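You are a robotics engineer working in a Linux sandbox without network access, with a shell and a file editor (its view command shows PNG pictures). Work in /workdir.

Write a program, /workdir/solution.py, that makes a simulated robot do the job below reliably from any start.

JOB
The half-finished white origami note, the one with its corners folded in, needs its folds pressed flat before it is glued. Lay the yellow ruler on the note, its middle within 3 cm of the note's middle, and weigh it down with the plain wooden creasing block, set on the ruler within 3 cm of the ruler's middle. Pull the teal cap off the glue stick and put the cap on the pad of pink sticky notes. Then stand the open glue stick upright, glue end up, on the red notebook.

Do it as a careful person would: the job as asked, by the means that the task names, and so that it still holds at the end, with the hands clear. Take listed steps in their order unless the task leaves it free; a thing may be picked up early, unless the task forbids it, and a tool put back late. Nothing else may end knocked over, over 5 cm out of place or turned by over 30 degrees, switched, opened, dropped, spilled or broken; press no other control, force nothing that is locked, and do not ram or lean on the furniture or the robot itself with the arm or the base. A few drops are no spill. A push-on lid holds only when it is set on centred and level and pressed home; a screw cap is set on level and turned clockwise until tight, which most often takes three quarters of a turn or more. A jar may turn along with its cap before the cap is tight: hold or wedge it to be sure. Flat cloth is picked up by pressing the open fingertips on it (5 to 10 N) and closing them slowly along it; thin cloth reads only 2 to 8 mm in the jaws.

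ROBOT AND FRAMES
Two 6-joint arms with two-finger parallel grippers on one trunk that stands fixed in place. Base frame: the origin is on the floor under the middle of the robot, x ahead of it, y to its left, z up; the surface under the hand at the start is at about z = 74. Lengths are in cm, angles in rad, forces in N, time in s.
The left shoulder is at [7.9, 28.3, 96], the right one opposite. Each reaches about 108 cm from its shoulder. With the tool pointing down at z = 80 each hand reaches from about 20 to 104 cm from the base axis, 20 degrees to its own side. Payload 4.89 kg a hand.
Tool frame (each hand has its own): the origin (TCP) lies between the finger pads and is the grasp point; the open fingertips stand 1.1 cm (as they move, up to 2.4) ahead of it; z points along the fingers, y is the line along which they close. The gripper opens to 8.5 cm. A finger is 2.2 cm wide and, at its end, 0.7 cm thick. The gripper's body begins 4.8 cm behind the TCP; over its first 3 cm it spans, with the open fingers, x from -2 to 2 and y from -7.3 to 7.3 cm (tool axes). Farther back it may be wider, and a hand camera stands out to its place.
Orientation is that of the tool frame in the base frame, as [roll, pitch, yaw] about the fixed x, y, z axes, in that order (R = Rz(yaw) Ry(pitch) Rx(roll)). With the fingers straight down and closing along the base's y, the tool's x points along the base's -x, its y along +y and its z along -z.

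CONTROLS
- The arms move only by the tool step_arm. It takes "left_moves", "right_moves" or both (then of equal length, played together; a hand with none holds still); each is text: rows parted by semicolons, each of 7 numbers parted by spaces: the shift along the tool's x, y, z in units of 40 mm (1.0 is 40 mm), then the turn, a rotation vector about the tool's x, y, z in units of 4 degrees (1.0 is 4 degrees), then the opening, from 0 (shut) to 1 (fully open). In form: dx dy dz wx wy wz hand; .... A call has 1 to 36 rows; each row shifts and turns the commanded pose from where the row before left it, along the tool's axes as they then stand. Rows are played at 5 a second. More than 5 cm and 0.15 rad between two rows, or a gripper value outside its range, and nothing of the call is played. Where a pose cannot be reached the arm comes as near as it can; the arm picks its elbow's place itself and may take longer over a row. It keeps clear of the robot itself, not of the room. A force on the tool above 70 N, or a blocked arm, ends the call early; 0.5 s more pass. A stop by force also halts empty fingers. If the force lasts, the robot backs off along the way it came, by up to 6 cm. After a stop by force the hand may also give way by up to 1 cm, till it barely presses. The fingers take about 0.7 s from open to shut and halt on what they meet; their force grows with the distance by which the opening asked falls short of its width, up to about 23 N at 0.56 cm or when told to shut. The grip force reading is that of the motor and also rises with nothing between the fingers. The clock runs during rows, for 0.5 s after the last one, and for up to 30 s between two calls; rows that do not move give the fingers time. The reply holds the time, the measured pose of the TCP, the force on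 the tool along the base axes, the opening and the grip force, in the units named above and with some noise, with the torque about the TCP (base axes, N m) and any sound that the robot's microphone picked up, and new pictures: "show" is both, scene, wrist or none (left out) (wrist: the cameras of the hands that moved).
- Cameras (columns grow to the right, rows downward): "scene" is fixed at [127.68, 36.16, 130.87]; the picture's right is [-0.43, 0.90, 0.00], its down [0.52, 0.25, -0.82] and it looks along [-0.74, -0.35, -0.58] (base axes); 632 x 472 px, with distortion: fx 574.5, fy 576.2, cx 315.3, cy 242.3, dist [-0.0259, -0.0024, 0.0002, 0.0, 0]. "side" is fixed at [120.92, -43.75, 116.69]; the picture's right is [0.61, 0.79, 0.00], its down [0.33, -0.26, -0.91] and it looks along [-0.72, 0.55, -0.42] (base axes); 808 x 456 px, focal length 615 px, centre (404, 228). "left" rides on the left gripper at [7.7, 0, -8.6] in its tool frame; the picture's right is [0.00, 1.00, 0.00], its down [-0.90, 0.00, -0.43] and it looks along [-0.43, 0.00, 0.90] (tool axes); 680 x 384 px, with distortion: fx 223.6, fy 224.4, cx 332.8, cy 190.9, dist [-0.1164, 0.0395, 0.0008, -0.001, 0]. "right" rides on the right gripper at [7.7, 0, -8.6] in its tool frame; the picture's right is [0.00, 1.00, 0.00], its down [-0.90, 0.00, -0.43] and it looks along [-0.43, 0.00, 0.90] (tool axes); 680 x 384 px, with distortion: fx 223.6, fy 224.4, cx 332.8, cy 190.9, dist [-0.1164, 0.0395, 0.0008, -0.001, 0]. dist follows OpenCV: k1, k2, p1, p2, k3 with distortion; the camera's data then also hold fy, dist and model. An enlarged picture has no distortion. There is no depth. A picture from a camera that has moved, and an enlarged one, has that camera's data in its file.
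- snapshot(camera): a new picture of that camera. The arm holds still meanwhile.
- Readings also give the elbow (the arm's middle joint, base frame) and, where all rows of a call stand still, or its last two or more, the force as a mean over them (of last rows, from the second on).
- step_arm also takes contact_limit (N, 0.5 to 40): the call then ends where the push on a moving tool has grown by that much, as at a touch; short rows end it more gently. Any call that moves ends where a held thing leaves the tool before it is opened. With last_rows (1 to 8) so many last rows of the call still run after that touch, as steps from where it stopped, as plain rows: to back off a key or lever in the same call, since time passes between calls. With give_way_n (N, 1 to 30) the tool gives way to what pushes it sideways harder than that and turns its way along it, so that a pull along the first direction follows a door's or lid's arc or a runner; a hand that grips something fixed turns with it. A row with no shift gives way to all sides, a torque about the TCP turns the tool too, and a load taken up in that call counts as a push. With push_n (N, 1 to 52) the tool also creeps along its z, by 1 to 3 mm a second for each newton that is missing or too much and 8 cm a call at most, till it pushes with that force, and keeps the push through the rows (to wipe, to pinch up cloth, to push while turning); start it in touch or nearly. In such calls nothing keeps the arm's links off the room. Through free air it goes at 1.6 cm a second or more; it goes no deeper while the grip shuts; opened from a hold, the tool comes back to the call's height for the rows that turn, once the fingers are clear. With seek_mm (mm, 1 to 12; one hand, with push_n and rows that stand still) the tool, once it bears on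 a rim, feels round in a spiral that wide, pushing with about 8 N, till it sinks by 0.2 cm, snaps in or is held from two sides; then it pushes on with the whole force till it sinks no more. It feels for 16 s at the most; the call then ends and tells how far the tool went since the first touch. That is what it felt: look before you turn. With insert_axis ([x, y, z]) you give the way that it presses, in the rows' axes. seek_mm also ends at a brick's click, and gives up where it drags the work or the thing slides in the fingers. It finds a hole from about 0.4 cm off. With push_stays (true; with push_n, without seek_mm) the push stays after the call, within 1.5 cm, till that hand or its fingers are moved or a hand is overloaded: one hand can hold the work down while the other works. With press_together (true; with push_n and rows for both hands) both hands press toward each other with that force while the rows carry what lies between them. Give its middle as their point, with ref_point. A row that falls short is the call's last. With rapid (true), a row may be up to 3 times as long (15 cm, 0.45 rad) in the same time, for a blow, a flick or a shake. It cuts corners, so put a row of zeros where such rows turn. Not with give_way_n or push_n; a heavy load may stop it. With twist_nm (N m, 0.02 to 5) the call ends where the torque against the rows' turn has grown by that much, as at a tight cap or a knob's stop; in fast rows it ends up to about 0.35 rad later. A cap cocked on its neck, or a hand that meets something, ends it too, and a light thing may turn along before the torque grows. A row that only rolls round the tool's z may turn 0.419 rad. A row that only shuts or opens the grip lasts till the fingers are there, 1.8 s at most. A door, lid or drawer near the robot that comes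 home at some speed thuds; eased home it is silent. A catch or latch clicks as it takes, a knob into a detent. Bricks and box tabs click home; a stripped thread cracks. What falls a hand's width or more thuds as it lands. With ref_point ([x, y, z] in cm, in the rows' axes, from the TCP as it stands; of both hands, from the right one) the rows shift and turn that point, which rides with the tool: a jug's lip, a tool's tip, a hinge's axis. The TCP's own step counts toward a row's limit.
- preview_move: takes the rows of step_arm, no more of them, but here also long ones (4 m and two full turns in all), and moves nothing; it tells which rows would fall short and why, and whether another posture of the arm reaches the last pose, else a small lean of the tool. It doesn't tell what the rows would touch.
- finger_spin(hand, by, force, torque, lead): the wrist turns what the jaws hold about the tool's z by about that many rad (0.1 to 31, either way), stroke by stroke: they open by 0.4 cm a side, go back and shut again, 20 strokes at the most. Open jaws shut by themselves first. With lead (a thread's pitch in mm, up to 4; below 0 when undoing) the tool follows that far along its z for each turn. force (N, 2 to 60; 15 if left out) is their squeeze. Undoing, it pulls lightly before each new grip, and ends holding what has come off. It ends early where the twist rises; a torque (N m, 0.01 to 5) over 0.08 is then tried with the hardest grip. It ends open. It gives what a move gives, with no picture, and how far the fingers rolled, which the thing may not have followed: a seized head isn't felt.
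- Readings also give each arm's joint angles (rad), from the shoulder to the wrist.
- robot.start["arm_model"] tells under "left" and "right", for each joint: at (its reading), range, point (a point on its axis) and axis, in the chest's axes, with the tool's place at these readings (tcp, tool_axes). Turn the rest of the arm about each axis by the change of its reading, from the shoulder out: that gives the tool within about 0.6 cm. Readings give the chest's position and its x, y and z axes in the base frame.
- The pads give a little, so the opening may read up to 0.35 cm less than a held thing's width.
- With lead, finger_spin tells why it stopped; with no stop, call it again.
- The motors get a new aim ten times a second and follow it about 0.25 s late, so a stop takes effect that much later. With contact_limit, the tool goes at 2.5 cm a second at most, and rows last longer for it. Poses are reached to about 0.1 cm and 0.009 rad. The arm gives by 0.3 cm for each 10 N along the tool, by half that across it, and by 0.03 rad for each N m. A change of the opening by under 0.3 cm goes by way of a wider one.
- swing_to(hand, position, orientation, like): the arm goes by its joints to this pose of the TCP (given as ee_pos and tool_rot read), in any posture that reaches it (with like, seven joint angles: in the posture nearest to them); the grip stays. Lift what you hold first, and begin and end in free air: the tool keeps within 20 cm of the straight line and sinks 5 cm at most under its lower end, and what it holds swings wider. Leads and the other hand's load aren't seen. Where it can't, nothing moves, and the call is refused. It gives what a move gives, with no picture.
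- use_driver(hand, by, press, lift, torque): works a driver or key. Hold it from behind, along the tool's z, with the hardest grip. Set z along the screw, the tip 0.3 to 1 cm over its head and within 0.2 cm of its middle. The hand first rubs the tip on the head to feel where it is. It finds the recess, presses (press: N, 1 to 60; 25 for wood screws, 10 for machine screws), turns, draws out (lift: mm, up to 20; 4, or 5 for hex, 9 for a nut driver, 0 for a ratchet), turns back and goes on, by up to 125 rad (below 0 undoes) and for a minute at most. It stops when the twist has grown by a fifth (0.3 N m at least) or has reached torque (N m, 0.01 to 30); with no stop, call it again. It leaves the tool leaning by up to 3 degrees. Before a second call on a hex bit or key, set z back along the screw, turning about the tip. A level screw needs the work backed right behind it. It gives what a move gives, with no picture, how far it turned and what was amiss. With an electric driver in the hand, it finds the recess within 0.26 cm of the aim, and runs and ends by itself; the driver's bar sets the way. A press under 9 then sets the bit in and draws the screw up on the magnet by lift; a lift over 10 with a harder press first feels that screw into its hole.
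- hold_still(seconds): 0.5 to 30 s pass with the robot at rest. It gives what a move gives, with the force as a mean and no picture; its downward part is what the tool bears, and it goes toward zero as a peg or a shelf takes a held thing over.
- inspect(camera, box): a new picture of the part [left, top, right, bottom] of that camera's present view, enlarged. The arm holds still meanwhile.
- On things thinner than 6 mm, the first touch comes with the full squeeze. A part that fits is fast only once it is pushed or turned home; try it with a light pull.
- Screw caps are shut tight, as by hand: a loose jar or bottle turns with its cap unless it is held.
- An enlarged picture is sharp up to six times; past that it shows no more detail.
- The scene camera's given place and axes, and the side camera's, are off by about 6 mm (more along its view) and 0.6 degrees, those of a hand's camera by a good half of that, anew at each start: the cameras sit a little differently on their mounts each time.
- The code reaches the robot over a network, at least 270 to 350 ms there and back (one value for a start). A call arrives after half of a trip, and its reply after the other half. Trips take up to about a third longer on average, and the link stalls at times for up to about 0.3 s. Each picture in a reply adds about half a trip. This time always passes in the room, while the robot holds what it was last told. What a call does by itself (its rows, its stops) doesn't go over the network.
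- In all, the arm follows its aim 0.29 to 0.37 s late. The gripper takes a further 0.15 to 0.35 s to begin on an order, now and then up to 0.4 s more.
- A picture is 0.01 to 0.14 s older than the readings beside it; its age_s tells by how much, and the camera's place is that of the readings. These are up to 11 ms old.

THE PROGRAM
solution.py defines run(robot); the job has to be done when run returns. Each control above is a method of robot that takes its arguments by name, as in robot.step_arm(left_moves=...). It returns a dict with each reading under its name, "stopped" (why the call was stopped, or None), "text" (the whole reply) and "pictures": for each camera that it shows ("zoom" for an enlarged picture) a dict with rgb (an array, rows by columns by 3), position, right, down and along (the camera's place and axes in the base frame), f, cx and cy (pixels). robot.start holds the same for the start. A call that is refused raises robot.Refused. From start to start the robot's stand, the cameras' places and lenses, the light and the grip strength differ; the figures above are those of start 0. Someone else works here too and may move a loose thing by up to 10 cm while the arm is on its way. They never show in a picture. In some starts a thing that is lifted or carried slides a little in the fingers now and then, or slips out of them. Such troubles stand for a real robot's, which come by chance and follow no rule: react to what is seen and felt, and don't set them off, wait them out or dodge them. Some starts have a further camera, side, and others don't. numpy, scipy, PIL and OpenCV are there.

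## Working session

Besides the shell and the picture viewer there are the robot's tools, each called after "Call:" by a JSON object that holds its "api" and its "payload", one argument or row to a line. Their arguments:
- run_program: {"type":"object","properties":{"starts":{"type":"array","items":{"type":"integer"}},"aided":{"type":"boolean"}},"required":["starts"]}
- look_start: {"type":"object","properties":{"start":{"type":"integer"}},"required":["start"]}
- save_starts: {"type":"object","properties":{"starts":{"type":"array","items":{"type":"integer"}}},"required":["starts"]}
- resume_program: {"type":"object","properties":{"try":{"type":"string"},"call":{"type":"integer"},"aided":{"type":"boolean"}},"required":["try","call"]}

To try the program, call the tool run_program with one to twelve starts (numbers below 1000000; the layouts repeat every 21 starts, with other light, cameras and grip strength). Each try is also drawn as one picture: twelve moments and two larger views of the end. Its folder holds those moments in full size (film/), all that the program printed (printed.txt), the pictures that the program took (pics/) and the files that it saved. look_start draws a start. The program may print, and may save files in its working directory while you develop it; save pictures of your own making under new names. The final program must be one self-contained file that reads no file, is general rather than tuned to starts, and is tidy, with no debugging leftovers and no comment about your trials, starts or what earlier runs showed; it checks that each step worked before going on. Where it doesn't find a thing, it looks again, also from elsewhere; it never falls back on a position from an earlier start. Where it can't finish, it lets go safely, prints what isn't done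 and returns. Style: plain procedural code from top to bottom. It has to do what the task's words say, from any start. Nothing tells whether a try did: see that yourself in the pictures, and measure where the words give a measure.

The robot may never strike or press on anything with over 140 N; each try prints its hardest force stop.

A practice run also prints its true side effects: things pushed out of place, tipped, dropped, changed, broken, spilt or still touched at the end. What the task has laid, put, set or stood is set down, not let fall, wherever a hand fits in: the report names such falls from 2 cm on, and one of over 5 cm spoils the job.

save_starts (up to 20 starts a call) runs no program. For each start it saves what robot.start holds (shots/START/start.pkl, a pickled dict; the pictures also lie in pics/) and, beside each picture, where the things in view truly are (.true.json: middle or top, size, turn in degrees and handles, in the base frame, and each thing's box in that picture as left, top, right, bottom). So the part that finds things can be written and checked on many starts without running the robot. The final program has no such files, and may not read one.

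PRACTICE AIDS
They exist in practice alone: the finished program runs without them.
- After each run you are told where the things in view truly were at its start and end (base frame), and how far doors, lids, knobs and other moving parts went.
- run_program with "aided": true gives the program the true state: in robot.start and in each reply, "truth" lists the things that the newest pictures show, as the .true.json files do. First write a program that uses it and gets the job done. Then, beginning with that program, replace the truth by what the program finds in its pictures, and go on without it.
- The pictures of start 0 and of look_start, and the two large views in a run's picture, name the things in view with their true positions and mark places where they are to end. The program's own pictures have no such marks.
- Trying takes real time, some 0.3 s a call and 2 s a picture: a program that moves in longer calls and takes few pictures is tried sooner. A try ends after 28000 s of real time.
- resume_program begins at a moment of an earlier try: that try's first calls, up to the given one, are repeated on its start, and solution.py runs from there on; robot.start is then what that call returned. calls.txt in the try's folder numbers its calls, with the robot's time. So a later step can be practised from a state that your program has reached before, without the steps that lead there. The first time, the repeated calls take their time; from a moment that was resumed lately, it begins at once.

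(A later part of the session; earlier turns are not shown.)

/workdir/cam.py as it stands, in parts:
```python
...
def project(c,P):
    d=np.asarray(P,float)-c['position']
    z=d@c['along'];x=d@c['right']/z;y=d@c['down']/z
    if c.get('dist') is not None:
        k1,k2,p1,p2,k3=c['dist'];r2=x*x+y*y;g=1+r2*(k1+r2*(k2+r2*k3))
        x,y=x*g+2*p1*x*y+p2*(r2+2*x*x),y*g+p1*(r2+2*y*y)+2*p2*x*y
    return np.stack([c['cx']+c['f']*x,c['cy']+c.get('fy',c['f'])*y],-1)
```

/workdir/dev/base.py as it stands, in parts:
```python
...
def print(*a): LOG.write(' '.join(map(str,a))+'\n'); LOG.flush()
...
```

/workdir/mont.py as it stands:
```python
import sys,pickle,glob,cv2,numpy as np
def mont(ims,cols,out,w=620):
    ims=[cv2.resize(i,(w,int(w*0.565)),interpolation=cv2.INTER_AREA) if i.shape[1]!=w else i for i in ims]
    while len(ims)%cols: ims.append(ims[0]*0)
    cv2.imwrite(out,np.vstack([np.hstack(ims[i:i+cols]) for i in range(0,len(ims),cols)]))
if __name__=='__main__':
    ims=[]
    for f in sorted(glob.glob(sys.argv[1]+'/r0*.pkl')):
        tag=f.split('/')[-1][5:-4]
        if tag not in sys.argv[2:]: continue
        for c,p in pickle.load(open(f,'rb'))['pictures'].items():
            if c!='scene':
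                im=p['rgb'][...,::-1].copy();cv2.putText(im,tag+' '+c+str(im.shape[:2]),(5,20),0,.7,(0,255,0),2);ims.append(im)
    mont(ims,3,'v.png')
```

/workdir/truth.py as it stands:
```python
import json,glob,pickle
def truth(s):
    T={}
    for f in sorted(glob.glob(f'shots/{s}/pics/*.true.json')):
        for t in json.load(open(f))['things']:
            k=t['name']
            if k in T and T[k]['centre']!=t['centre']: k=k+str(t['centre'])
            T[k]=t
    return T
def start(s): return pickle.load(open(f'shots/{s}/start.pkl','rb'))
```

Call:
{"api": "run_program", "payload": {
  "starts": [1,2,9,12,14,18],
  "aided": true
}}

```text
start 1: the program ran to its end; ended at 138 s after 63 calls; force stops 0; side effects: none; picture: runs/004_start1/film.png
truly, at the start (base frame, cm): ruler middle [65.5, 18.9, 74.1], turned -90.0 degrees; folded note middle [82.1, -22.0, 74.4]; creasing block middle [80.0, 2.0, 75.2], turned -90.0 degrees; glue stick middle [93.0, 0.0, 78.5], turned -90.0 degrees; notebook middle [87.0, 18.0, 74.6], turned -90.0 degrees; glue stick cap middle [93.0, 0.0, 82.2], turned -90.0 degrees
truly, at the end (base frame, cm): ruler middle [82.4, -21.9, 74.2], turned -60.0 degrees; folded note middle [82.1, -22.0, 74.1]; creasing block middle [81.9, -21.9, 75.6], turned -60.0 degrees; glue stick middle [87.1, 18.0, 79.8], turned -76.0 degrees; notebook middle [87.0, 18.0, 74.6], turned -90.0 degrees; glue stick cap middle [99.9, -13.0, 76.5], turned 155.0 degrees; sticky notes middle [100.0, -13.0, 74.5], turned -90.0 degrees; pencil middle [107.9, -36.1, 82.7], turned -89.0 degrees; colored pencil middle [107.9, -36.9, 82.6], turned -90.0 degrees; colored pencil middle [107.9, -37.7, 82.7], turned -91.0 degrees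; pencil pot middle [106.0, -36.9, 78.8], turned -90.0 degrees; hole punch lever middle [109.8, 30.0, 79.5], turned to -0.0 degrees (shut 0.0, open 27.0); eraser middle [106.3, -41.3, 74.9], turned -34.0 degrees; hole punch middle [108.7, 29.9, 76.2], turned -84.0 degrees; tape roll middle [107.8, -46.0, 78.3], turned -20.0 degrees; tape dispenser middle [108.2, -46.2, 76.8], turned -20.0 degrees
truly, parts that move: hole punch lever turns from 0 (shut) to 27 (open) degrees: -0 at the start, -0 to -0 on the way, -0 at the end; crayon case lid turns from 0 (shut) to 115 (open) degrees: -0 at the start, -0 to -0 on the way, -0 at the end; embosser lever turns from 0 (shut) to 18 (open) degrees: -0 at the start, -0 to -0 on the way, -0 at the end

start 2: the program ran to its end; ended at 142 s after 63 calls; force stops 0; side effects: none; picture: runs/004_start2/film.png
truly, at the start (base frame, cm): ruler middle [65.5, 23.9, 74.1], turned -90.0 degrees; folded note middle [82.1, -17.0, 74.4]; creasing block middle [80.0, 7.0, 75.2], turned -90.0 degrees; glue stick middle [93.0, 5.0, 78.5], turned -90.0 degrees; notebook middle [87.0, 23.0, 74.6], turned -90.0 degrees; origami square middle [70.5, 62.0, 74.0]; glue stick cap middle [93.0, 5.0, 82.2], turned -90.0 degrees
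truly, at the end (base frame, cm): ruler middle [82.3, -17.0, 74.2], turned -60.0 degrees; folded note middle [82.1, -17.0, 74.1]; creasing block middle [82.1, -17.3, 75.6], turned -60.0 degrees; glue stick middle [87.0, 23.0, 79.8], turned -75.0 degrees; notebook middle [87.0, 23.0, 74.6], turned -90.0 degrees; pencil middle [107.9, -31.1, 82.7], turned -89.0 degrees; colored pencil middle [107.9, -31.9, 82.6], turned -90.0 degrees; colored pencil middle [107.9, -32.7, 82.7], turned -91.0 degrees; pencil pot middle [106.0, -31.9, 78.8], turned -90.0 degrees; glue stick cap middle [100.0, -8.0, 76.5], turned 156.0 degrees; sticky notes middle [100.0, -8.0, 74.5], turned -90.0 degrees; eraser middle [106.3, -36.3, 74.9], turned -34.0 degrees; tape roll middle [107.8, -41.0, 78.3], turned -20.0 degrees; hole punch lever middle [109.8, 35.0, 79.5], turned to -0.0 degrees (shut 0.0, open 27.0); pen cap middle [104.6, -44.1, 74.5], turned -158.0 degrees; tape dispenser middle [108.2, -41.2, 76.8], turned -20.0 degrees
truly, parts that move: hole punch lever turns from 0 (shut) to 27 (open) degrees: -0 at the start, -0 to -0 on the way, -0 at the end; crayon case lid turns from 0 (shut) to 115 (open) degrees: -0 at the start, -0 to -0 on the way, -0 at the end; embosser lever turns from 0 (shut) to 18 (open) degrees: -0 at the start, -0 to -0 on the way, -0 at the end

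start 9: the program ran to its end; ended at 138 s after 63 calls; force stops 0; side effects: none; picture: runs/004_start9/film.png
truly, at the start (base frame, cm): ruler middle [60.5, 18.9, 74.1], turned -90.0 degrees; folded note middle [77.1, -22.0, 74.4]; creasing block middle [75.0, 2.0, 75.2], turned -90.0 degrees; glue stick middle [88.0, 0.0, 78.5], turned -90.0 degrees; notebook middle [82.0, 18.0, 74.6], turned -90.0 degrees; pencil middle [102.9, -36.1, 82.7], turned -89.0 degrees; colored pencil middle [102.9, -36.9, 82.6], turned -90.0 degrees; colored pencil middle [102.9, -37.7, 82.7], turned -91.0 degrees; glue stick cap middle [88.0, 0.0, 82.2], turned -90.0 degrees; origami square middle [65.5, 57.0, 74.0]; pencil pot middle [101.0, -36.9, 78.8], turned -90.0 degrees; sticky notes middle [95.0, -13.0, 74.5], turned -90.0 degrees
truly, at the end (base frame, cm): ruler middle [77.3, -22.1, 74.2], turned -60.0 degrees; folded note middle [77.1, -22.0, 74.1]; creasing block middle [76.9, -22.2, 75.6], turned -60.0 degrees; glue stick middle [81.9, 17.9, 79.8], turned -75.0 degrees; notebook middle [82.0, 18.0, 74.6], turned -90.0 degrees; glue stick cap middle [95.0, -13.1, 76.5], turned 155.0 degrees; pencil middle [102.9, -36.1, 82.7], turned -89.0 degrees; colored pencil middle [102.9, -36.9, 82.6], turned -90.0 degrees; colored pencil middle [102.9, -37.7, 82.7], turned -91.0 degrees; sticky notes middle [95.0, -13.0, 74.5], turned -90.0 degrees; pencil pot middle [101.0, -36.9, 78.8], turned -90.0 degrees; hole punch lever middle [104.8, 30.0, 79.5], turned to -0.0 degrees (shut 0.0, open 27.0); eraser middle [101.3, -41.3, 74.9], turned -34.0 degrees; hole punch middle [103.7, 29.9, 76.2], turned -84.0 degrees; tape roll middle [102.8, -46.0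, 78.3], turned -20.0 degrees; tape dispenser middle [103.2, -46.2, 76.8], turned -20.0 degrees
truly, parts that move: hole punch lever turns from 0 (shut) to 27 (open) degrees: -0 at the start, -0 to -0 on the way, -0 at the end; embosser lever turns from 0 (shut) to 18 (open) degrees: -0 at the start, -0 to -0 on the way, -0 at the end; crayon case lid turns from 0 (shut) to 115 (open) degrees: -0 at the start, -0 to -0 on the way, -0 at the end

start 12: the program ran to its end; ended at 145 s after 63 calls; force stops 0; side effects: none; picture: runs/004_start12/film.png
truly, at the start (base frame, cm): ruler middle [60.5, 18.9, 74.1], turned -90.0 degrees; folded note middle [77.1, -22.0, 74.4]; creasing block middle [75.0, 2.0, 75.2], turned -90.0 degrees; glue stick middle [88.0, 0.0, 78.5], turned -90.0 degrees; notebook middle [82.0, 18.0, 74.6], turned -90.0 degrees; glue stick cap middle [88.0, 0.0, 82.2], turned -90.0 degrees; sticky notes middle [95.0, -13.0, 74.5], turned -90.0 degrees; pencil middle [102.9, -36.1, 82.7], turned -89.0 degrees; colored pencil middle [102.9, -36.9, 82.6], turned -90.0 degrees; colored pencil middle [102.9, -37.7, 82.7], turned -91.0 degrees; pencil pot middle [101.0, -36.9, 78.8], turned -90.0 degrees; eraser middle [101.3, -41.3, 74.9], turned -34.0 degrees; tape roll middle [102.8, -46.0, 78.3], turned -20.0 degrees
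truly, at the end (base frame, cm): ruler middle [77.3, -22.1, 74.2], turned -60.0 degrees; folded note middle [77.0, -22.0, 74.1]; creasing block middle [77.1, -22.0, 75.6], turned -60.0 degrees; glue stick middle [82.0, 18.0, 79.8], turned -75.0 degrees; notebook middle [82.0, 18.0, 74.6], turned -90.0 degrees; glue stick cap middle [94.9, -13.1, 76.5], turned 161.0 degrees; pencil middle [102.9, -36.1, 82.7], turned -89.0 degrees; sticky notes middle [95.0, -13.0, 74.5], turned -90.0 degrees; colored pencil middle [102.9, -36.9, 82.6], turned -90.0 degrees; colored pencil middle [102.9, -37.7, 82.7], turned -91.0 degrees; pencil pot middle [101.0, -36.9, 78.8], turned -90.0 degrees; hole punch lever middle [104.8, 30.0, 79.5], turned to -0.0 degrees (shut 0.0, open 27.0); eraser middle [101.3, -41.3, 74.9], turned -34.0 degrees; hole punch middle [103.7, 29.9, 76.2], turned -84.0 degrees; tape roll middle [102.8, -46.0, 78.3], turned -20.0 degrees; tape dispenser middle [103.2, -46.2, 76.8], turned -20.0 degrees
truly, parts that move: hole punch lever turns from 0 (shut) to 27 (open) degrees: -0 at the start, -0 to -0 on the way, -0 at the end; embosser lever turns from 0 (shut) to 18 (open) degrees: -0 at the start, -0 to -0 on the way, -0 at the end; crayon case lid turns from 0 (shut) to 115 (open) degrees: -0 at the start, -0 to -0 on the way, -0 at the end

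start 14: the program ran to its end; ended at 138 s after 63 calls; force stops 0; side effects: none; picture: runs/004_start14/film.png
truly, at the start (base frame, cm): ruler middle [65.5, 23.9, 74.1], turned -90.0 degrees; folded note middle [82.1, -17.0, 74.4]; creasing block middle [80.0, 7.0, 75.2], turned -90.0 degrees; glue stick middle [93.0, 5.0, 78.5], turned -90.0 degrees; notebook middle [87.0, 23.0, 74.6], turned -90.0 degrees; origami square middle [70.5, 62.0, 74.0]
truly, at the end (base frame, cm): ruler middle [73.8, -8.5, 74.2], turned -77.0 degrees; folded note middle [83.7, -16.1, 74.2]; creasing block middle [75.9, -7.9, 75.4], turned -79.0 degrees; glue stick middle [87.0, 23.0, 79.8], turned -75.0 degrees; notebook middle [87.0, 23.0, 74.6], turned -90.0 degrees; pencil middle [107.9, -31.1, 82.7], turned -89.0 degrees; colored pencil middle [107.9, -31.9, 82.6], turned -90.0 degrees; colored pencil middle [107.9, -32.7, 82.7], turned -91.0 degrees; pencil pot middle [106.0, -31.9, 78.8], turned -90.0 degrees; glue stick cap middle [100.1, -7.9, 76.5], turned 155.0 degrees; sticky notes middle [100.0, -8.0, 74.5], turned -90.0 degrees; eraser middle [106.3, -36.3, 74.9], turned -34.0 degrees; tape roll middle [107.8, -41.0, 78.3], turned -20.0 degrees; hole punch lever middle [109.8, 35.0, 79.5], turned to -0.0 degrees (shut 0.0, open 27.0); pen cap middle [104.6, -44.1, 74.5], turned -158.0 degrees; tape dispenser middle [108.2, -41.2, 76.8], turned -20.0 degrees
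truly, parts that move: hole punch lever turns from 0 (shut) to 27 (open) degrees: -0 at the start, -0 to -0 on the way, -0 at the end; crayon case lid turns from 0 (shut) to 115 (open) degrees: -0 at the start, -0 to -0 on the way, -0 at the end; embosser lever turns from 0 (shut) to 18 (open) degrees: -0 at the start, -0 to -0 on the way, -0 at the end

start 18: the program ran to its end; ended at 139 s after 63 calls; force stops 0; side effects: none; picture: runs/004_start18/film.png
truly, at the start (base frame, cm): ruler middle [65.5, 23.9, 74.1], turned -90.0 degrees; folded note middle [82.1, -17.0, 74.4]; creasing block middle [80.0, 7.0, 75.2], turned -90.0 degrees; glue stick middle [93.0, 5.0, 78.5], turned -90.0 degrees; notebook middle [87.0, 23.0, 74.6], turned -90.0 degrees
truly, at the end (base frame, cm): ruler middle [82.4, -17.1, 74.2], turned -60.0 degrees; folded note middle [82.1, -17.1, 74.1]; creasing block middle [82.2, -17.3, 75.6], turned -60.0 degrees; glue stick middle [87.0, 22.9, 79.8], turned -75.0 degrees; notebook middle [87.0, 23.0, 74.6], turned -90.0 degrees; pencil middle [107.9, -31.1, 82.7], turned -89.0 degrees; colored pencil middle [107.9, -31.9, 82.6], turned -90.0 degrees; colored pencil middle [107.9, -32.7, 82.7], turned -91.0 degrees; pencil pot middle [106.0, -31.9, 78.8], turned -90.0 degrees; glue stick cap middle [100.0, -8.1, 76.5], turned 156.0 degrees; sticky notes middle [100.0, -8.0, 74.5], turned -90.0 degrees; eraser middle [106.3, -36.3, 74.9], turned -34.0 degrees; tape roll middle [107.8, -41.0, 78.3], turned -20.0 degrees; hole punch lever middle [109.8, 35.0, 79.5], turned to -0.0 degrees (shut 0.0, open 27.0); pen cap middle [104.6, -44.1, 74.5], turned -158.0 degrees; tape dispenser middle [108.2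, -41.2, 76.8], turned -20.0 degrees
truly, parts that move: hole punch lever turns from 0 (shut) to 27 (open) degrees: -0 at the start, -0 to -0 on the way, -0 at the end; crayon case lid turns from 0 (shut) to 115 (open) degrees: -0 at the start, -0 to -0 on the way, -0 at the end; embosser lever turns from 0 (shut) to 18 (open) degrees: -0 at the start, -0 to -0 on the way, -0 at the end
```

```bash
cd /workdir; grep -c . runs/004*/log.txt; grep -H 'left the tool' runs/004*/log.txt | cut -c1-250; sed -n 8,26p runs/004_start14/log.txt | cut -c1-230; python3 -c "
import pickle,glob,numpy as np
for d in sorted(glob.glob('runs/004*')):
    last={}
    for f in sorted(glob.glob(d+'/r0*.pkl')):
        for t in pickle.load(open(f,'rb')).get('truth',[]):
            n=t['name']
            if n in('ruler','folded note','creasing block','glue stick','notebook','sticky notes'):
                if n in last and np.linalg.norm(np.array(t['centre'][:2])-last[n][:2])>0.5 and not any(k in f for k in('r_over','b_over','g_work','n_over')): print(f,n,last[n],t['centre'])
                last[n]=t['centre']
"
```

```text
runs/004_start1/log.txt:93
runs/004_start12/log.txt:93
runs/004_start14/log.txt:93
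runs/004_start18/log.txt:93
runs/004_start2/log.txt:93
runs/004_start9/log.txt:93
runs/004_start14/log.txt:move [ 82.1 -17.   80. ] right t 30.4 [78.3, -8.23, 79.79] [3.141, -0.003, -1.173] F [1.2, 0.7, -0.5] w 0.0 15.2 stopped in row 20 (right hand): the held thing left the tool; the comm 
move [65.5 23.9 76.8] right t 16.5 [65.39, 23.87, 76.85] [-3.14, 0.002, -1.57] F [-0.5, -0.7, 0.8] w 5.66 0.1  
move [65.5 23.9 75.5] right t 18.6 [65.45, 23.88, 75.98] [-3.14, 0.002, -1.57] F [-0.9, 0.2, 0.2] w 5.66 0.5 stopped in row 7 (right hand): the force on the tool changed by as muc 
move [65.45 23.88 76.13] right t 19.8 [65.43, 23.89, 76.07] [-3.14, 0.002, -1.57] F [-0.2, -0.2, 0.0] w 5.66 0.0  
grip 4.2 right t 21.5 [65.47, 23.82, 76.2] [-3.14, 0.002, -1.57] F [1.0, 0.9, 2.7] w 4.23 0.0  
grip 0.0 right t 23.4 [65.49, 23.82, 76.33] [3.142, 0.002, -1.57] F [-0.4, -0.7, 4.8] w 3.38 43.9  
    ruler {'centre': [65.5, 23.8, 74.1], 'size': [31.2, 3.4, 0.3], 'yaw': -90.0, 'tilt': 0, 'foot_top_z': [74.0, 74.3]}
move [65.45 23.88 79.48] right t 25.5 [65.42, 23.92, 79.23] [3.142, 0.0, -1.57] F [0.3, 0.9, 0.6] w 3.38 43.6  
    ruler {'centre': [65.4, 23.9, 77.1], 'size': [31.2, 3.4, 0.3], 'yaw': -90.0, 'tilt': 0, 'foot_top_z': [76.9, 77.2]}
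move [ 82.1 -17.   80. ] right t 30.4 [78.3, -8.23, 79.79] [3.141, -0.003, -1.173] F [1.2, 0.7, -0.5] w 0.0 15.2 stopped in row 20 (right hand): the held thing left the tool; the comm 
    ruler {'centre': [76.4, -7.9, 74.2], 'size': [31.2, 3.4, 0.3], 'yaw': -68.0, 'tilt': 180, 'foot_top_z': [74.0, 74.4]}
    folded note {'centre': [82.3, -17.0, 74.2], 'corners': [[94.5, -26.2, 74.1], [80.9, -1.8, 74.1], [71.9, -19.1, 74.3], [89.7, -28.9, 74.1]], 'top_z': 75.1}
move [ 82.3 -17.   78. ] right t 33.4 [82.24, -16.82, 78.0] [3.141, 0.0, -1.175] F [0.4, 0.5, 0.2] w 0.0 35.3  
move [ 82.3 -17.   75.5] right t 36.3 [82.38, -16.97, 76.48] [3.141, 0.0, -1.173] F [-0.5, 0.0, 0.5] w 0.0 35.7 stopped in row 10 (right hand): the force on the tool changed by as mu 
    ruler {'centre': [76.3, -7.9, 74.2], 'size': [31.2, 3.4, 0.3], 'yaw': -69.0, 'tilt': 180, 'foot_top_z': [74.0, 74.4]}
    folded note {'centre': [82.3, -17.0, 74.2], 'corners': [[94.5, -26.2, 74.0], [80.9, -1.8, 74.1], [71.9, -19.1, 74.3], [89.7, -28.9, 74.1]], 'top_z': 75.1}
grip 4.0 right t 38.3 [82.31, -16.9, 76.46] [3.141, 0.0, -1.173] F [0.0, -0.7, 0.2] w 3.99 0.1  
move [ 82.3 -17.   90. ] right t 41.2 [82.24, -17.04, 89.94] [3.141, 0.0, -1.173] F [0.7, -0.3, -0.5] w 3.99 0.1  
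    ruler {'centre': [75.9, -8.0, 75.7], 'size': [31.2, 3.4, 0.3], 'yaw': -77.0, 'tilt': 90, 'foot_top_z': [74.0, 77.5]}
    folded note {'centre': [83.9, -16.1, 74.2], 'corners': [[96.5, -24.6, 74.1], [81.5, -1.0, 74.1], [73.6, -18.8, 74.3], [91.9, -27.5, 74.2]], 'top_z': 75.0}
runs/004_start14/r010_r_up.pkl folded note [82.3, -17.0, 74.2] [83.9, -16.1, 74.2]
runs/004_start14/r015_b_down.pkl ruler [75.9, -8.0, 75.7] [73.9, -8.5, 74.2]
runs/004_start14/r015_b_down.pkl creasing block [82.1, -17.1, 78.7] [75.7, -8.0, 75.6]
```

```bash
cd /workdir; python3 - <<'E'
from mont import *
ims=[]
def g(d,tag,c=None):
    f=sorted(glob.glob(f'runs/{d}/r0*_{tag}.pkl'))[0]
    r=pickle.load(open(f,'rb'))
    for k,p in r['pictures'].items():
        if k!='scene':
            im=p['rgb'][...,::-1].copy();cv2.putText(im,d[4:]+' '+tag,(5,20),0,.7,(0,255,0),2);ims.append(im)
for s in (1,2,9,12,14,18):
    for t in ('survey','r_over','b_up','g_pre'): g(f'004_start{s}',t)
mont(ims,4,'v.png',480)
E
```

```text
(no output)
```

View /workdir/v.png

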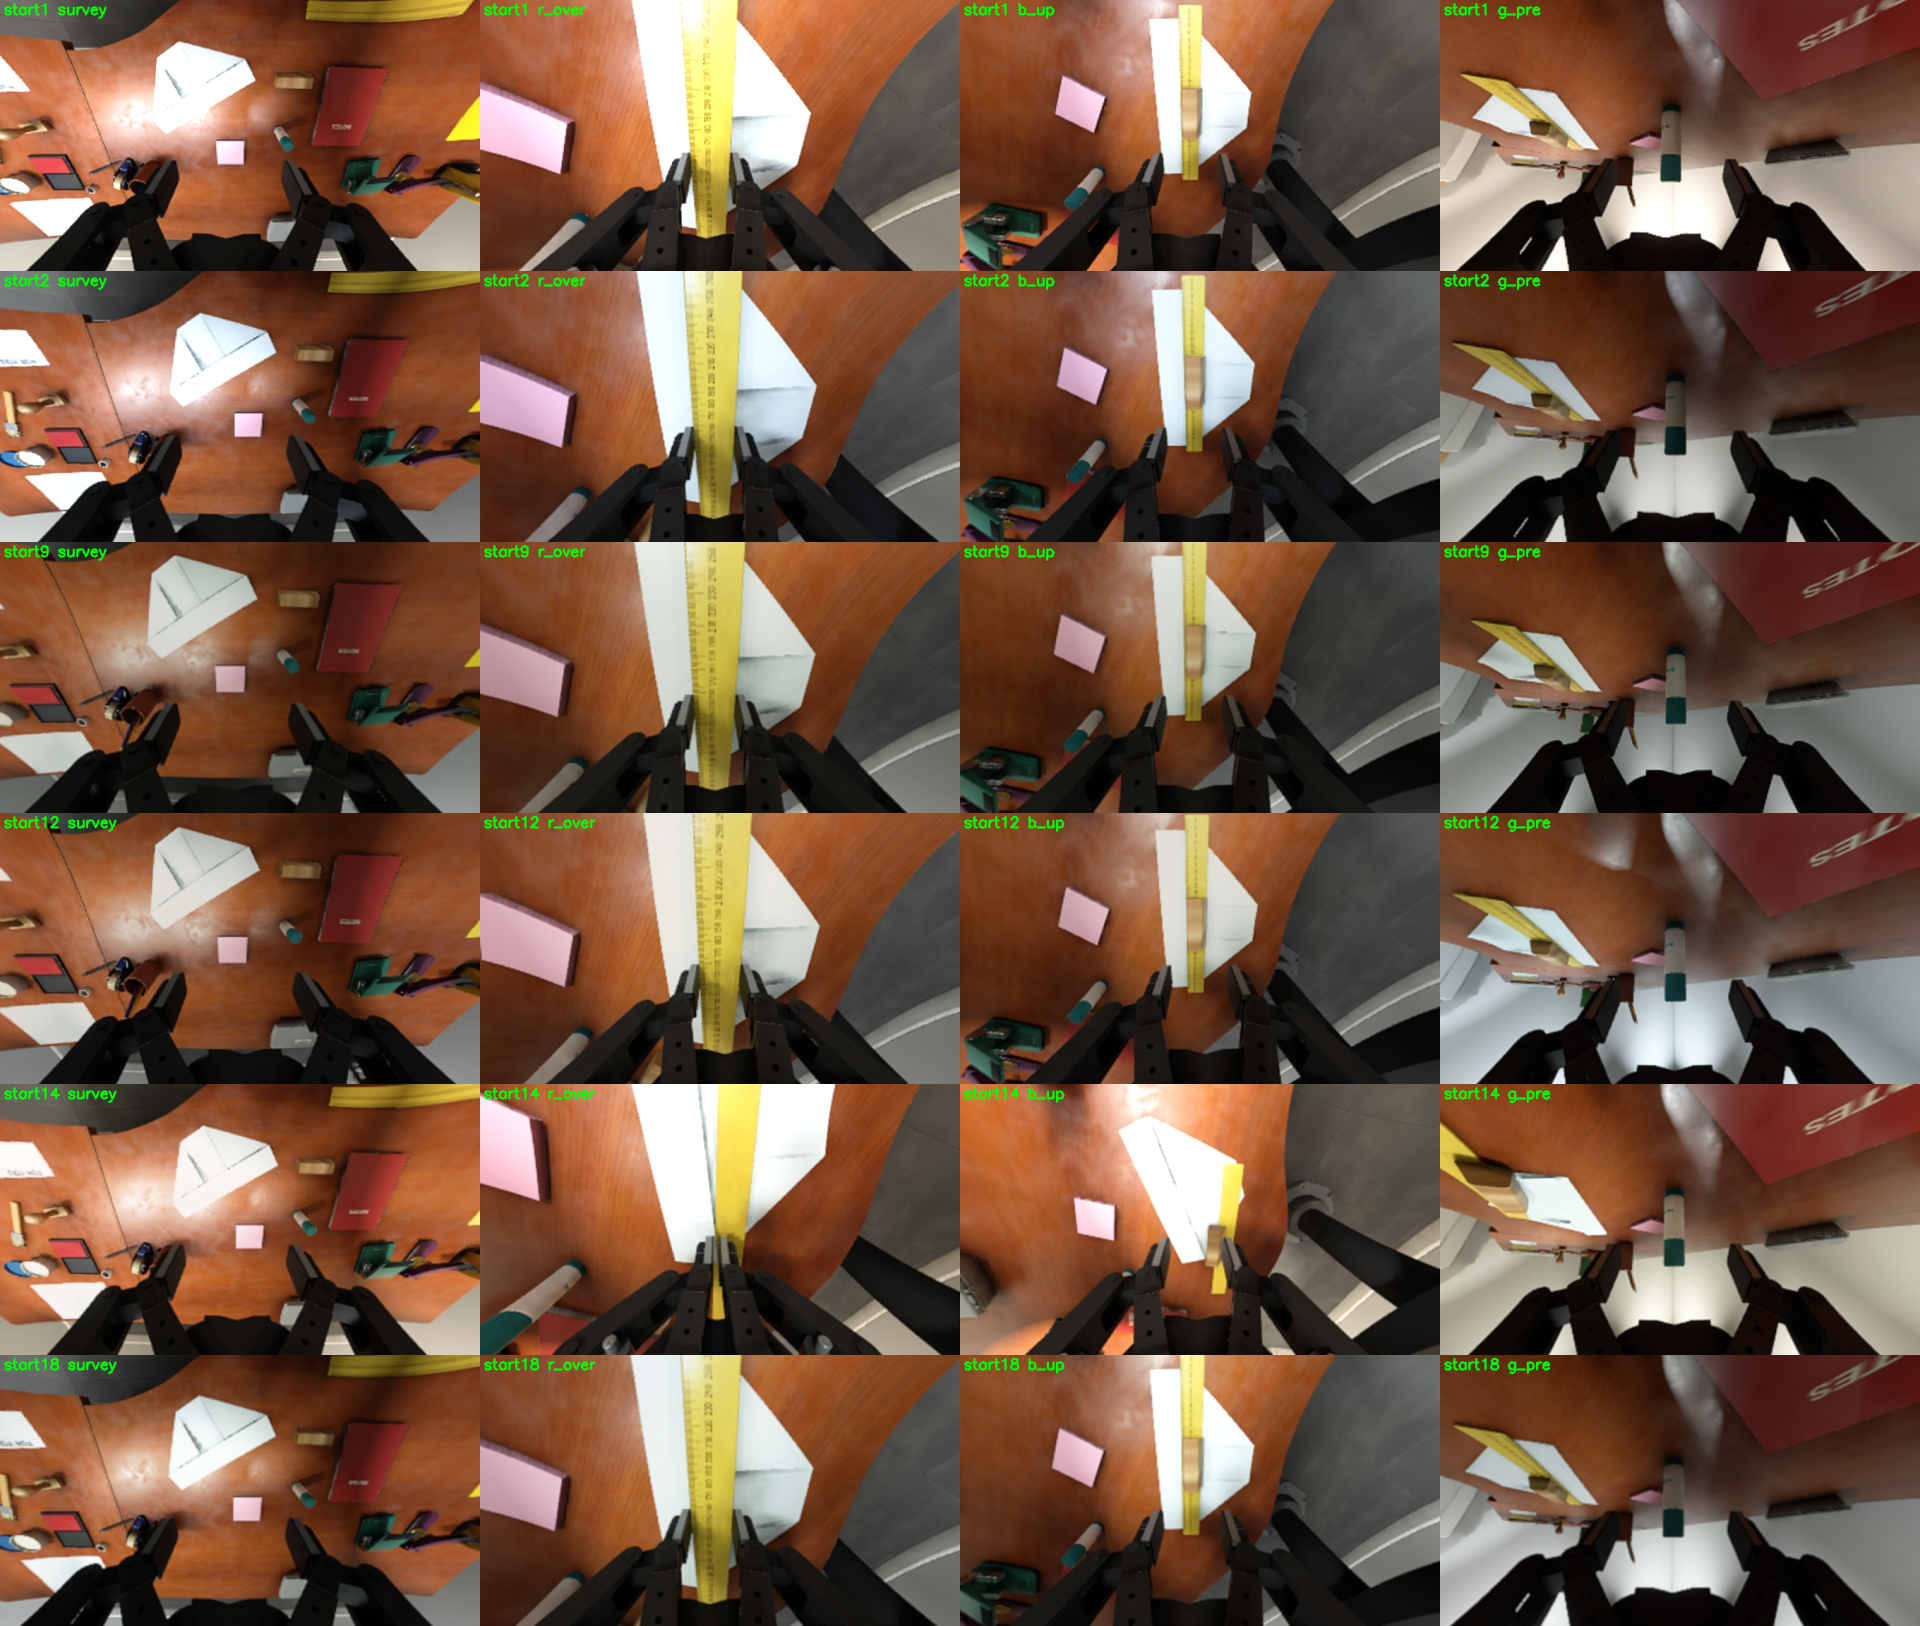

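```bash
cd /workdir; cat > data.py <<'E'
import pickle,glob,numpy as np
from truth import *
LAY={}
def items(runs='runs/00[34]*',starts=True):
    """yield (label,camname,pic,truthdict,state)"""
    if starts:
        for s in sorted(int(p.split('/')[1]) for p in glob.glob('shots/*')):
            d=start(s);T=truth(s)
            g=np.array(T['glue stick']['centre'])
            T.setdefault('sticky notes',{'centre':list(g+[7,-13,-4]),'yaw':-90,'tilt':0})
            for c,p in d['pictures'].items(): yield f's{s}',c,p,T,d
    for run in sorted(glob.glob(runs)):
        T={}
        for f in sorted(glob.glob(run+'/r[0-9]*.pkl')):
            r=pickle.load(open(f,'rb'))
            T=dict(T)
            for t in r.get('truth',[]): T[t['name']]=t
            if 'state' not in r and 'time' not in r: continue
            for c,p in r['pictures'].items():
                if not f.endswith('start.pkl'): yield f[5:-4],c,p,T,r.get('state',r)
E
python3 - <<'E'
from data import *; from cam import *; import cv2
np.set_printoptions(precision=2,suppress=True,linewidth=150)
ims=[]
for lab,c,p,T,st in items(starts=False):
    if lab.endswith('_survey'):
        n=np.array(T['folded note']['centre'])
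        a=np.radians(120.3);ex=np.array([np.cos(a),np.sin(a),0]);ey=np.array([-np.sin(a),np.cos(a),0])
        u,v=np.meshgrid(np.arange(-16,16,1/20),np.arange(-8,12,1/20))
        P=np.r_[n[:2],74.1]+u[...,None]*ex+v[...,None]*ey
        m=project(p,P).astype(np.float32)
        im=cv2.remap(p['rgb'][...,::-1],m[...,0],m[...,1],cv2.INTER_CUBIC)
        for k in range(0,32,2):
            cv2.line(im,(k*20,0),(k*20,400),(0,160,0),1);cv2.putText(im,str(k-16),(k*20,395),0,.4,(255,0,0))
            cv2.line(im,(0,k*20),(640,k*20),(0,160,0),1);cv2.putText(im,str(k-8),(0,k*20),0,.4,(255,0,0))
        ims.append(im); print((np.array(T['folded note']['corners'])-n)@np.array([ex,ey]).T) if len(ims)==1 else 0
cv2.imwrite('v.png',np.vstack([np.hstack(ims[:2]),np.hstack(ims[2:4])]))
# colours
from collections import defaultdict
st=defaultdict(list)
for lab,c,p,T,s in items():
    if c not in('left','right'): continue
    if not(lab[0]=='s' or any(lab.endswith(k) for k in('survey','surveyL','_hi','_lo','b_up','g_top','survey2','end','r_up'))): continue
    hsv=cv2.cvtColor(p['rgb'].astype(np.float32)/255,cv2.COLOR_RGB2HSV)
    for n,dz,off in(('ruler',.2,(0,0)),('folded note',-.2,(3,2)),('creasing block',1.2,(0,0)),('notebook',.7,(0,0)),('sticky notes',.5,(2,2)),('glue stick cap',0,(0,0)),('glue stick',0,(0,0)),('table',0,0)):
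        if n=='table': P=np.array(T['notebook']['centre'])+[-2,-11,-.6]
        elif n in T: P=np.array(T[n]['centre'])+[*off,dz]
        else: continue
        if n=='ruler' and lab.endswith(('b_up','survey2','g_top','end')): P=P+[-4,6.9,0]
        if (P-p['position'])@p['along']<0.55*np.linalg.norm(P-p['position']): continue
        x,y=project(p,P).round().astype(int)
        if 5<x<675 and 5<y<215:
            v=np.median(hsv[y-2:y+3,x-2:x+3].reshape(-1,3),0); v[0]=(v[0]+90)%360-90; st[n].append(v)
for n,v in st.items(): print(n,len(v),*[np.percentile(np.array(v)[:,i],[0,3,25,50,75,97,100]) for i in range(3)],sep='\n   ')
E
```

```text
[[-13.98  -6.08]
 [ 13.95  -6.06]
 [ 13.95  -0.51]
 [ -3.24  10.12]]
ruler
   93
   [19.59 33.54 44.12 46.   49.86 53.74 60.  ]
   [0.21 0.52 0.62 0.69 0.79 0.83 0.84]
   [0.31 0.35 0.45 0.54 0.75 0.97 1.  ]
folded note
   52
   [  0.     0.     0.   115.   180.   206.03 216.  ]
   [0.   0.   0.   0.02 0.03 0.07 0.09]
   [0.79 0.82 0.94 1.   1.   1.   1.  ]
creasing block
   63
   [ 30.    31.52  34.91  36.72  38.48  66.3  146.67]
   [0.04 0.09 0.34 0.4  0.47 0.5  0.51]
   [0.48 0.48 0.58 0.69 0.85 0.99 1.  ]
notebook
   33
   [ 1.07  1.27  2.61  3.33  5.83 30.03 30.77]
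   [0.13 0.18 0.45 0.56 0.73 0.79 0.79]
   [0.31 0.32 0.37 0.41 0.49 0.54 0.57]
table
   49
   [ 11.54  14.15  16.96  17.87  18.75 176.   222.86]
   [0.01 0.01 0.61 0.74 0.85 0.89 0.89]
   [0.18 0.2  0.23 0.27 0.31 0.86 0.93]
glue stick cap
   21
   [165.6  168.76 174.42 177.07 181.54 189.7  192.5 ]
   [0.13 0.14 0.29 0.58 0.65 0.76 0.77]
   [0.16 0.19 0.25 0.31 0.41 0.64 0.67]
glue stick
   37
   [ 18.75  22.26  25.71  32.31  73.33 172.08 172.8 ]
   [0.12 0.13 0.21 0.27 0.33 0.7  0.71]
   [0.11 0.13 0.34 0.4  0.47 0.61 0.62]
sticky notes
   29
   [-60.   -45.02 -31.3  -18.14 -11.54  -8.21  -6.32]
   [0.02 0.09 0.17 0.2  0.21 0.22 0.22]
   [0.71 0.74 0.8  0.86 0.97 1.   1.  ]
```

View /workdir/v.png

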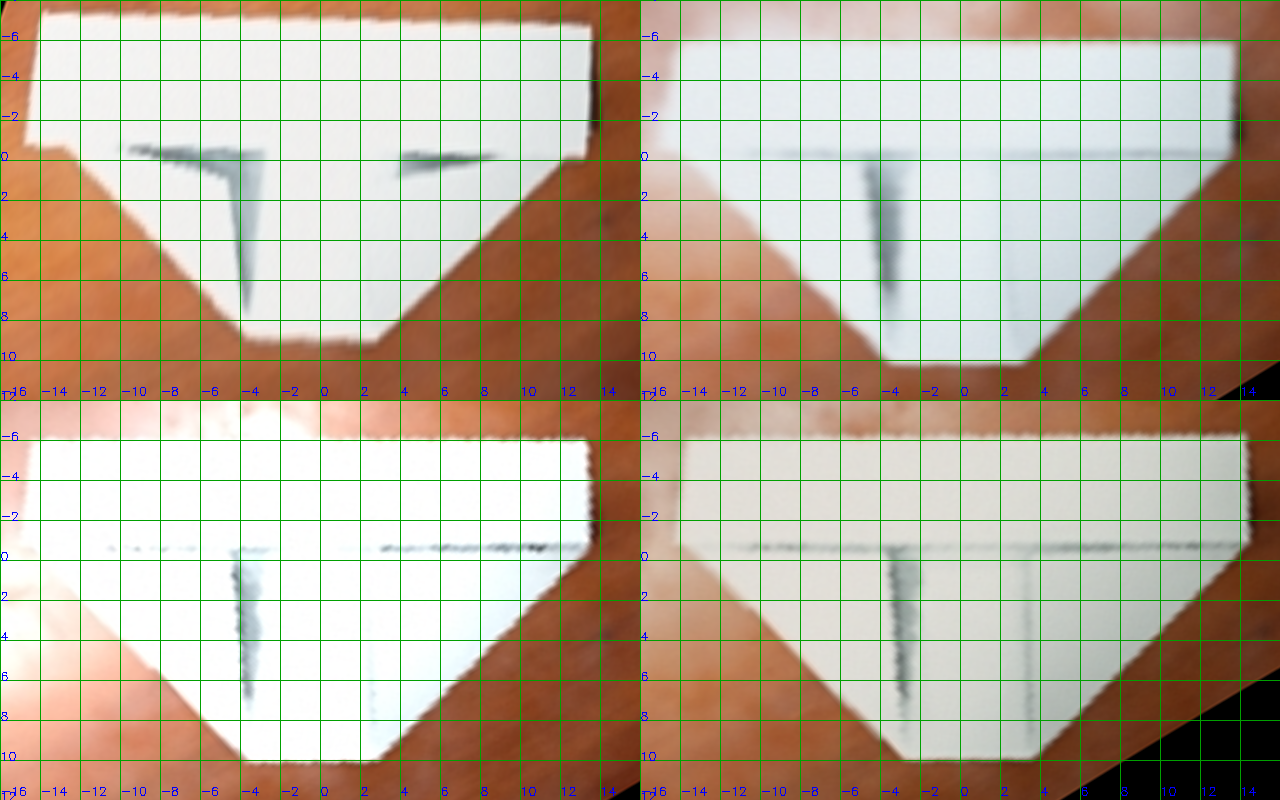

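```bash
cd /workdir; python3 - <<'E'
from data import *; from cam import *; import cv2
from scipy.spatial.transform import Rotation as Rot
ims=[]
for lab,c,p,T,st in items(starts=False):
    if lab.endswith(('_survey','_surveyL')) and len(ims)<10:
        R=Rot.from_euler('xyz',st[c+'_tool_rot']).as_matrix();P=np.array(st[c+'_ee_pos'])
        im=(255*(p['rgb'][...,::-1]/255.)**0.6).astype(np.uint8)
        im=cv2.resize(im,None,fx=4,fy=4,interpolation=cv2.INTER_CUBIC)
        h=st[c+'_grip_width']/2
        for s in(-1,1):
            V=np.array([[x,s*y,z] for x in(-1.1,1.1) for y in(h,h+.72) for z in(-2.6,1.1)])
            q=(project(p,P+V@R.T)+.5)*4
            for a in range(8):
                for b in range(a):
                    if bin(a^b).count('1')==1: cv2.line(im,tuple(q[a].astype(int)),tuple(q[b].astype(int)),(0,255,0),1)
        ims.append(np.hstack([im[200*4:300*4,185*4:275*4],im[200*4:300*4,390*4:480*4]]))
        print(lab,c,R.T@(p['position']-P))
ims=ims[2:8]
cv2.imwrite('v.png',np.vstack([np.hstack(ims[i:i+2]) for i in(0,2,4)]))
E
```

```text
Traceback (most recent call last):
  File "<stdin>", line 6, in <module>
KeyError: 'scene_tool_rot'
```

View /workdir/v.png

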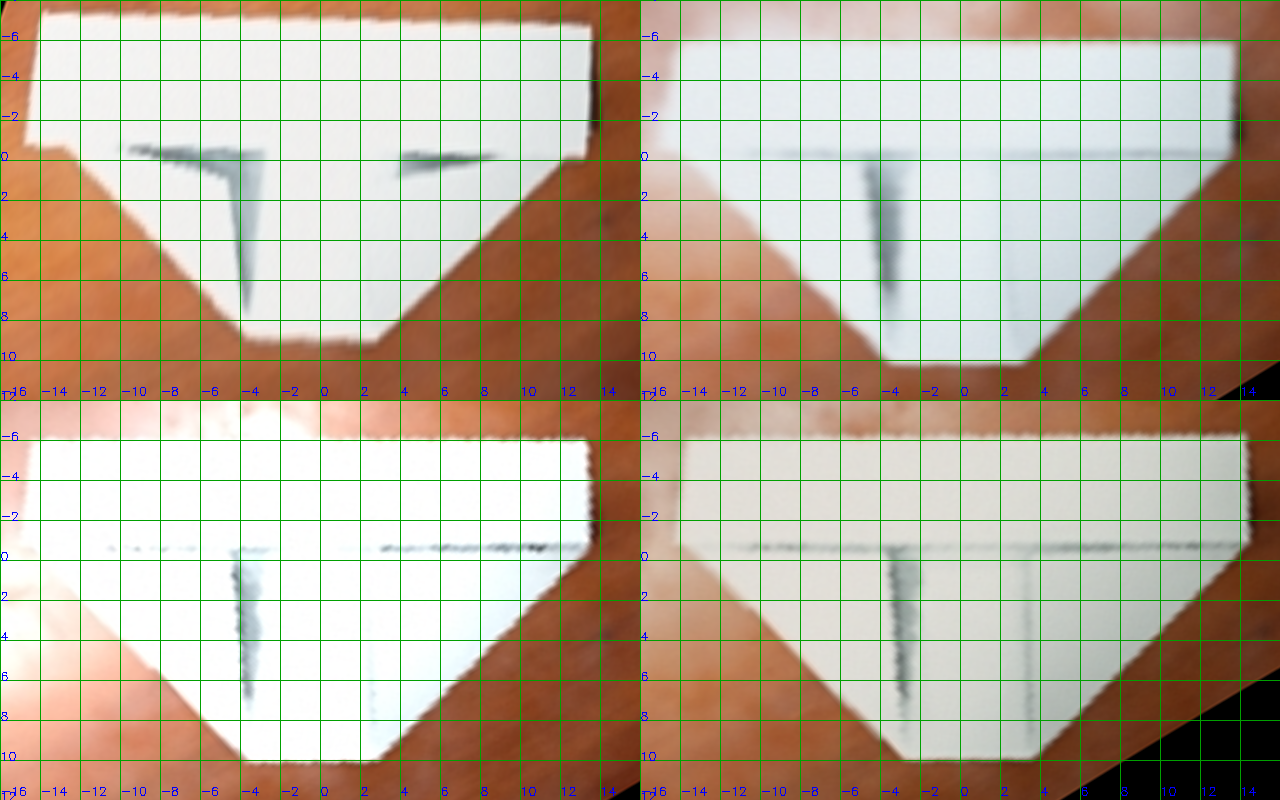

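```bash
cd /workdir; python3 - <<'E'
from data import *; from cam import *; import cv2
from scipy.spatial.transform import Rotation as Rot
ims=[]
for lab,c,p,T,st in items('runs/004*',starts=False):
    if lab.endswith(('_survey','_surveyL')) and len(ims)<6:
        R=Rot.from_euler('xyz',st[c+'_tool_rot']).as_matrix();P=np.array(st[c+'_ee_pos'])
        im=(255*(p['rgb'][...,::-1]/255.)**0.6).astype(np.uint8)
        im=cv2.resize(im,None,fx=3,fy=3,interpolation=cv2.INTER_CUBIC)
        h=st[c+'_grip_width']/2
        for s in(-1,1):
            V=np.array([[x,s*y,z] for x in(-1.1,1.1) for y in(h,h+.72) for z in(-2.6,1.1)])
            q=(project(p,P+V@R.T)+.5)*3
            for a in range(8):
                for b in range(a):
                    if bin(a^b).count('1')==1: cv2.line(im,tuple(q[a].astype(int)),tuple(q[b].astype(int)),(0,255,0),1)
        ims.append(np.hstack([im[200*3:320*3,185*3:275*3],im[200*3:320*3,390*3:480*3]]))
        print(lab,c,(R.T@(p['position']-P)).round(2))
cv2.imwrite('v.png',np.vstack([np.hstack(ims[i:i+3]) for i in(0,3)]))
E
```

```text
004_start1/r002_surveyL left [ 7.75  0.04 -8.61]
004_start1/r003_survey right [ 7.6  -0.04 -8.65]
004_start12/r002_surveyL left [ 7.63 -0.02 -8.65]
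004_start12/r003_survey right [ 7.74  0.04 -8.64]
004_start14/r002_surveyL left [ 7.76 -0.02 -8.63]
004_start14/r003_survey right [ 7.54 -0.02 -8.49]
```

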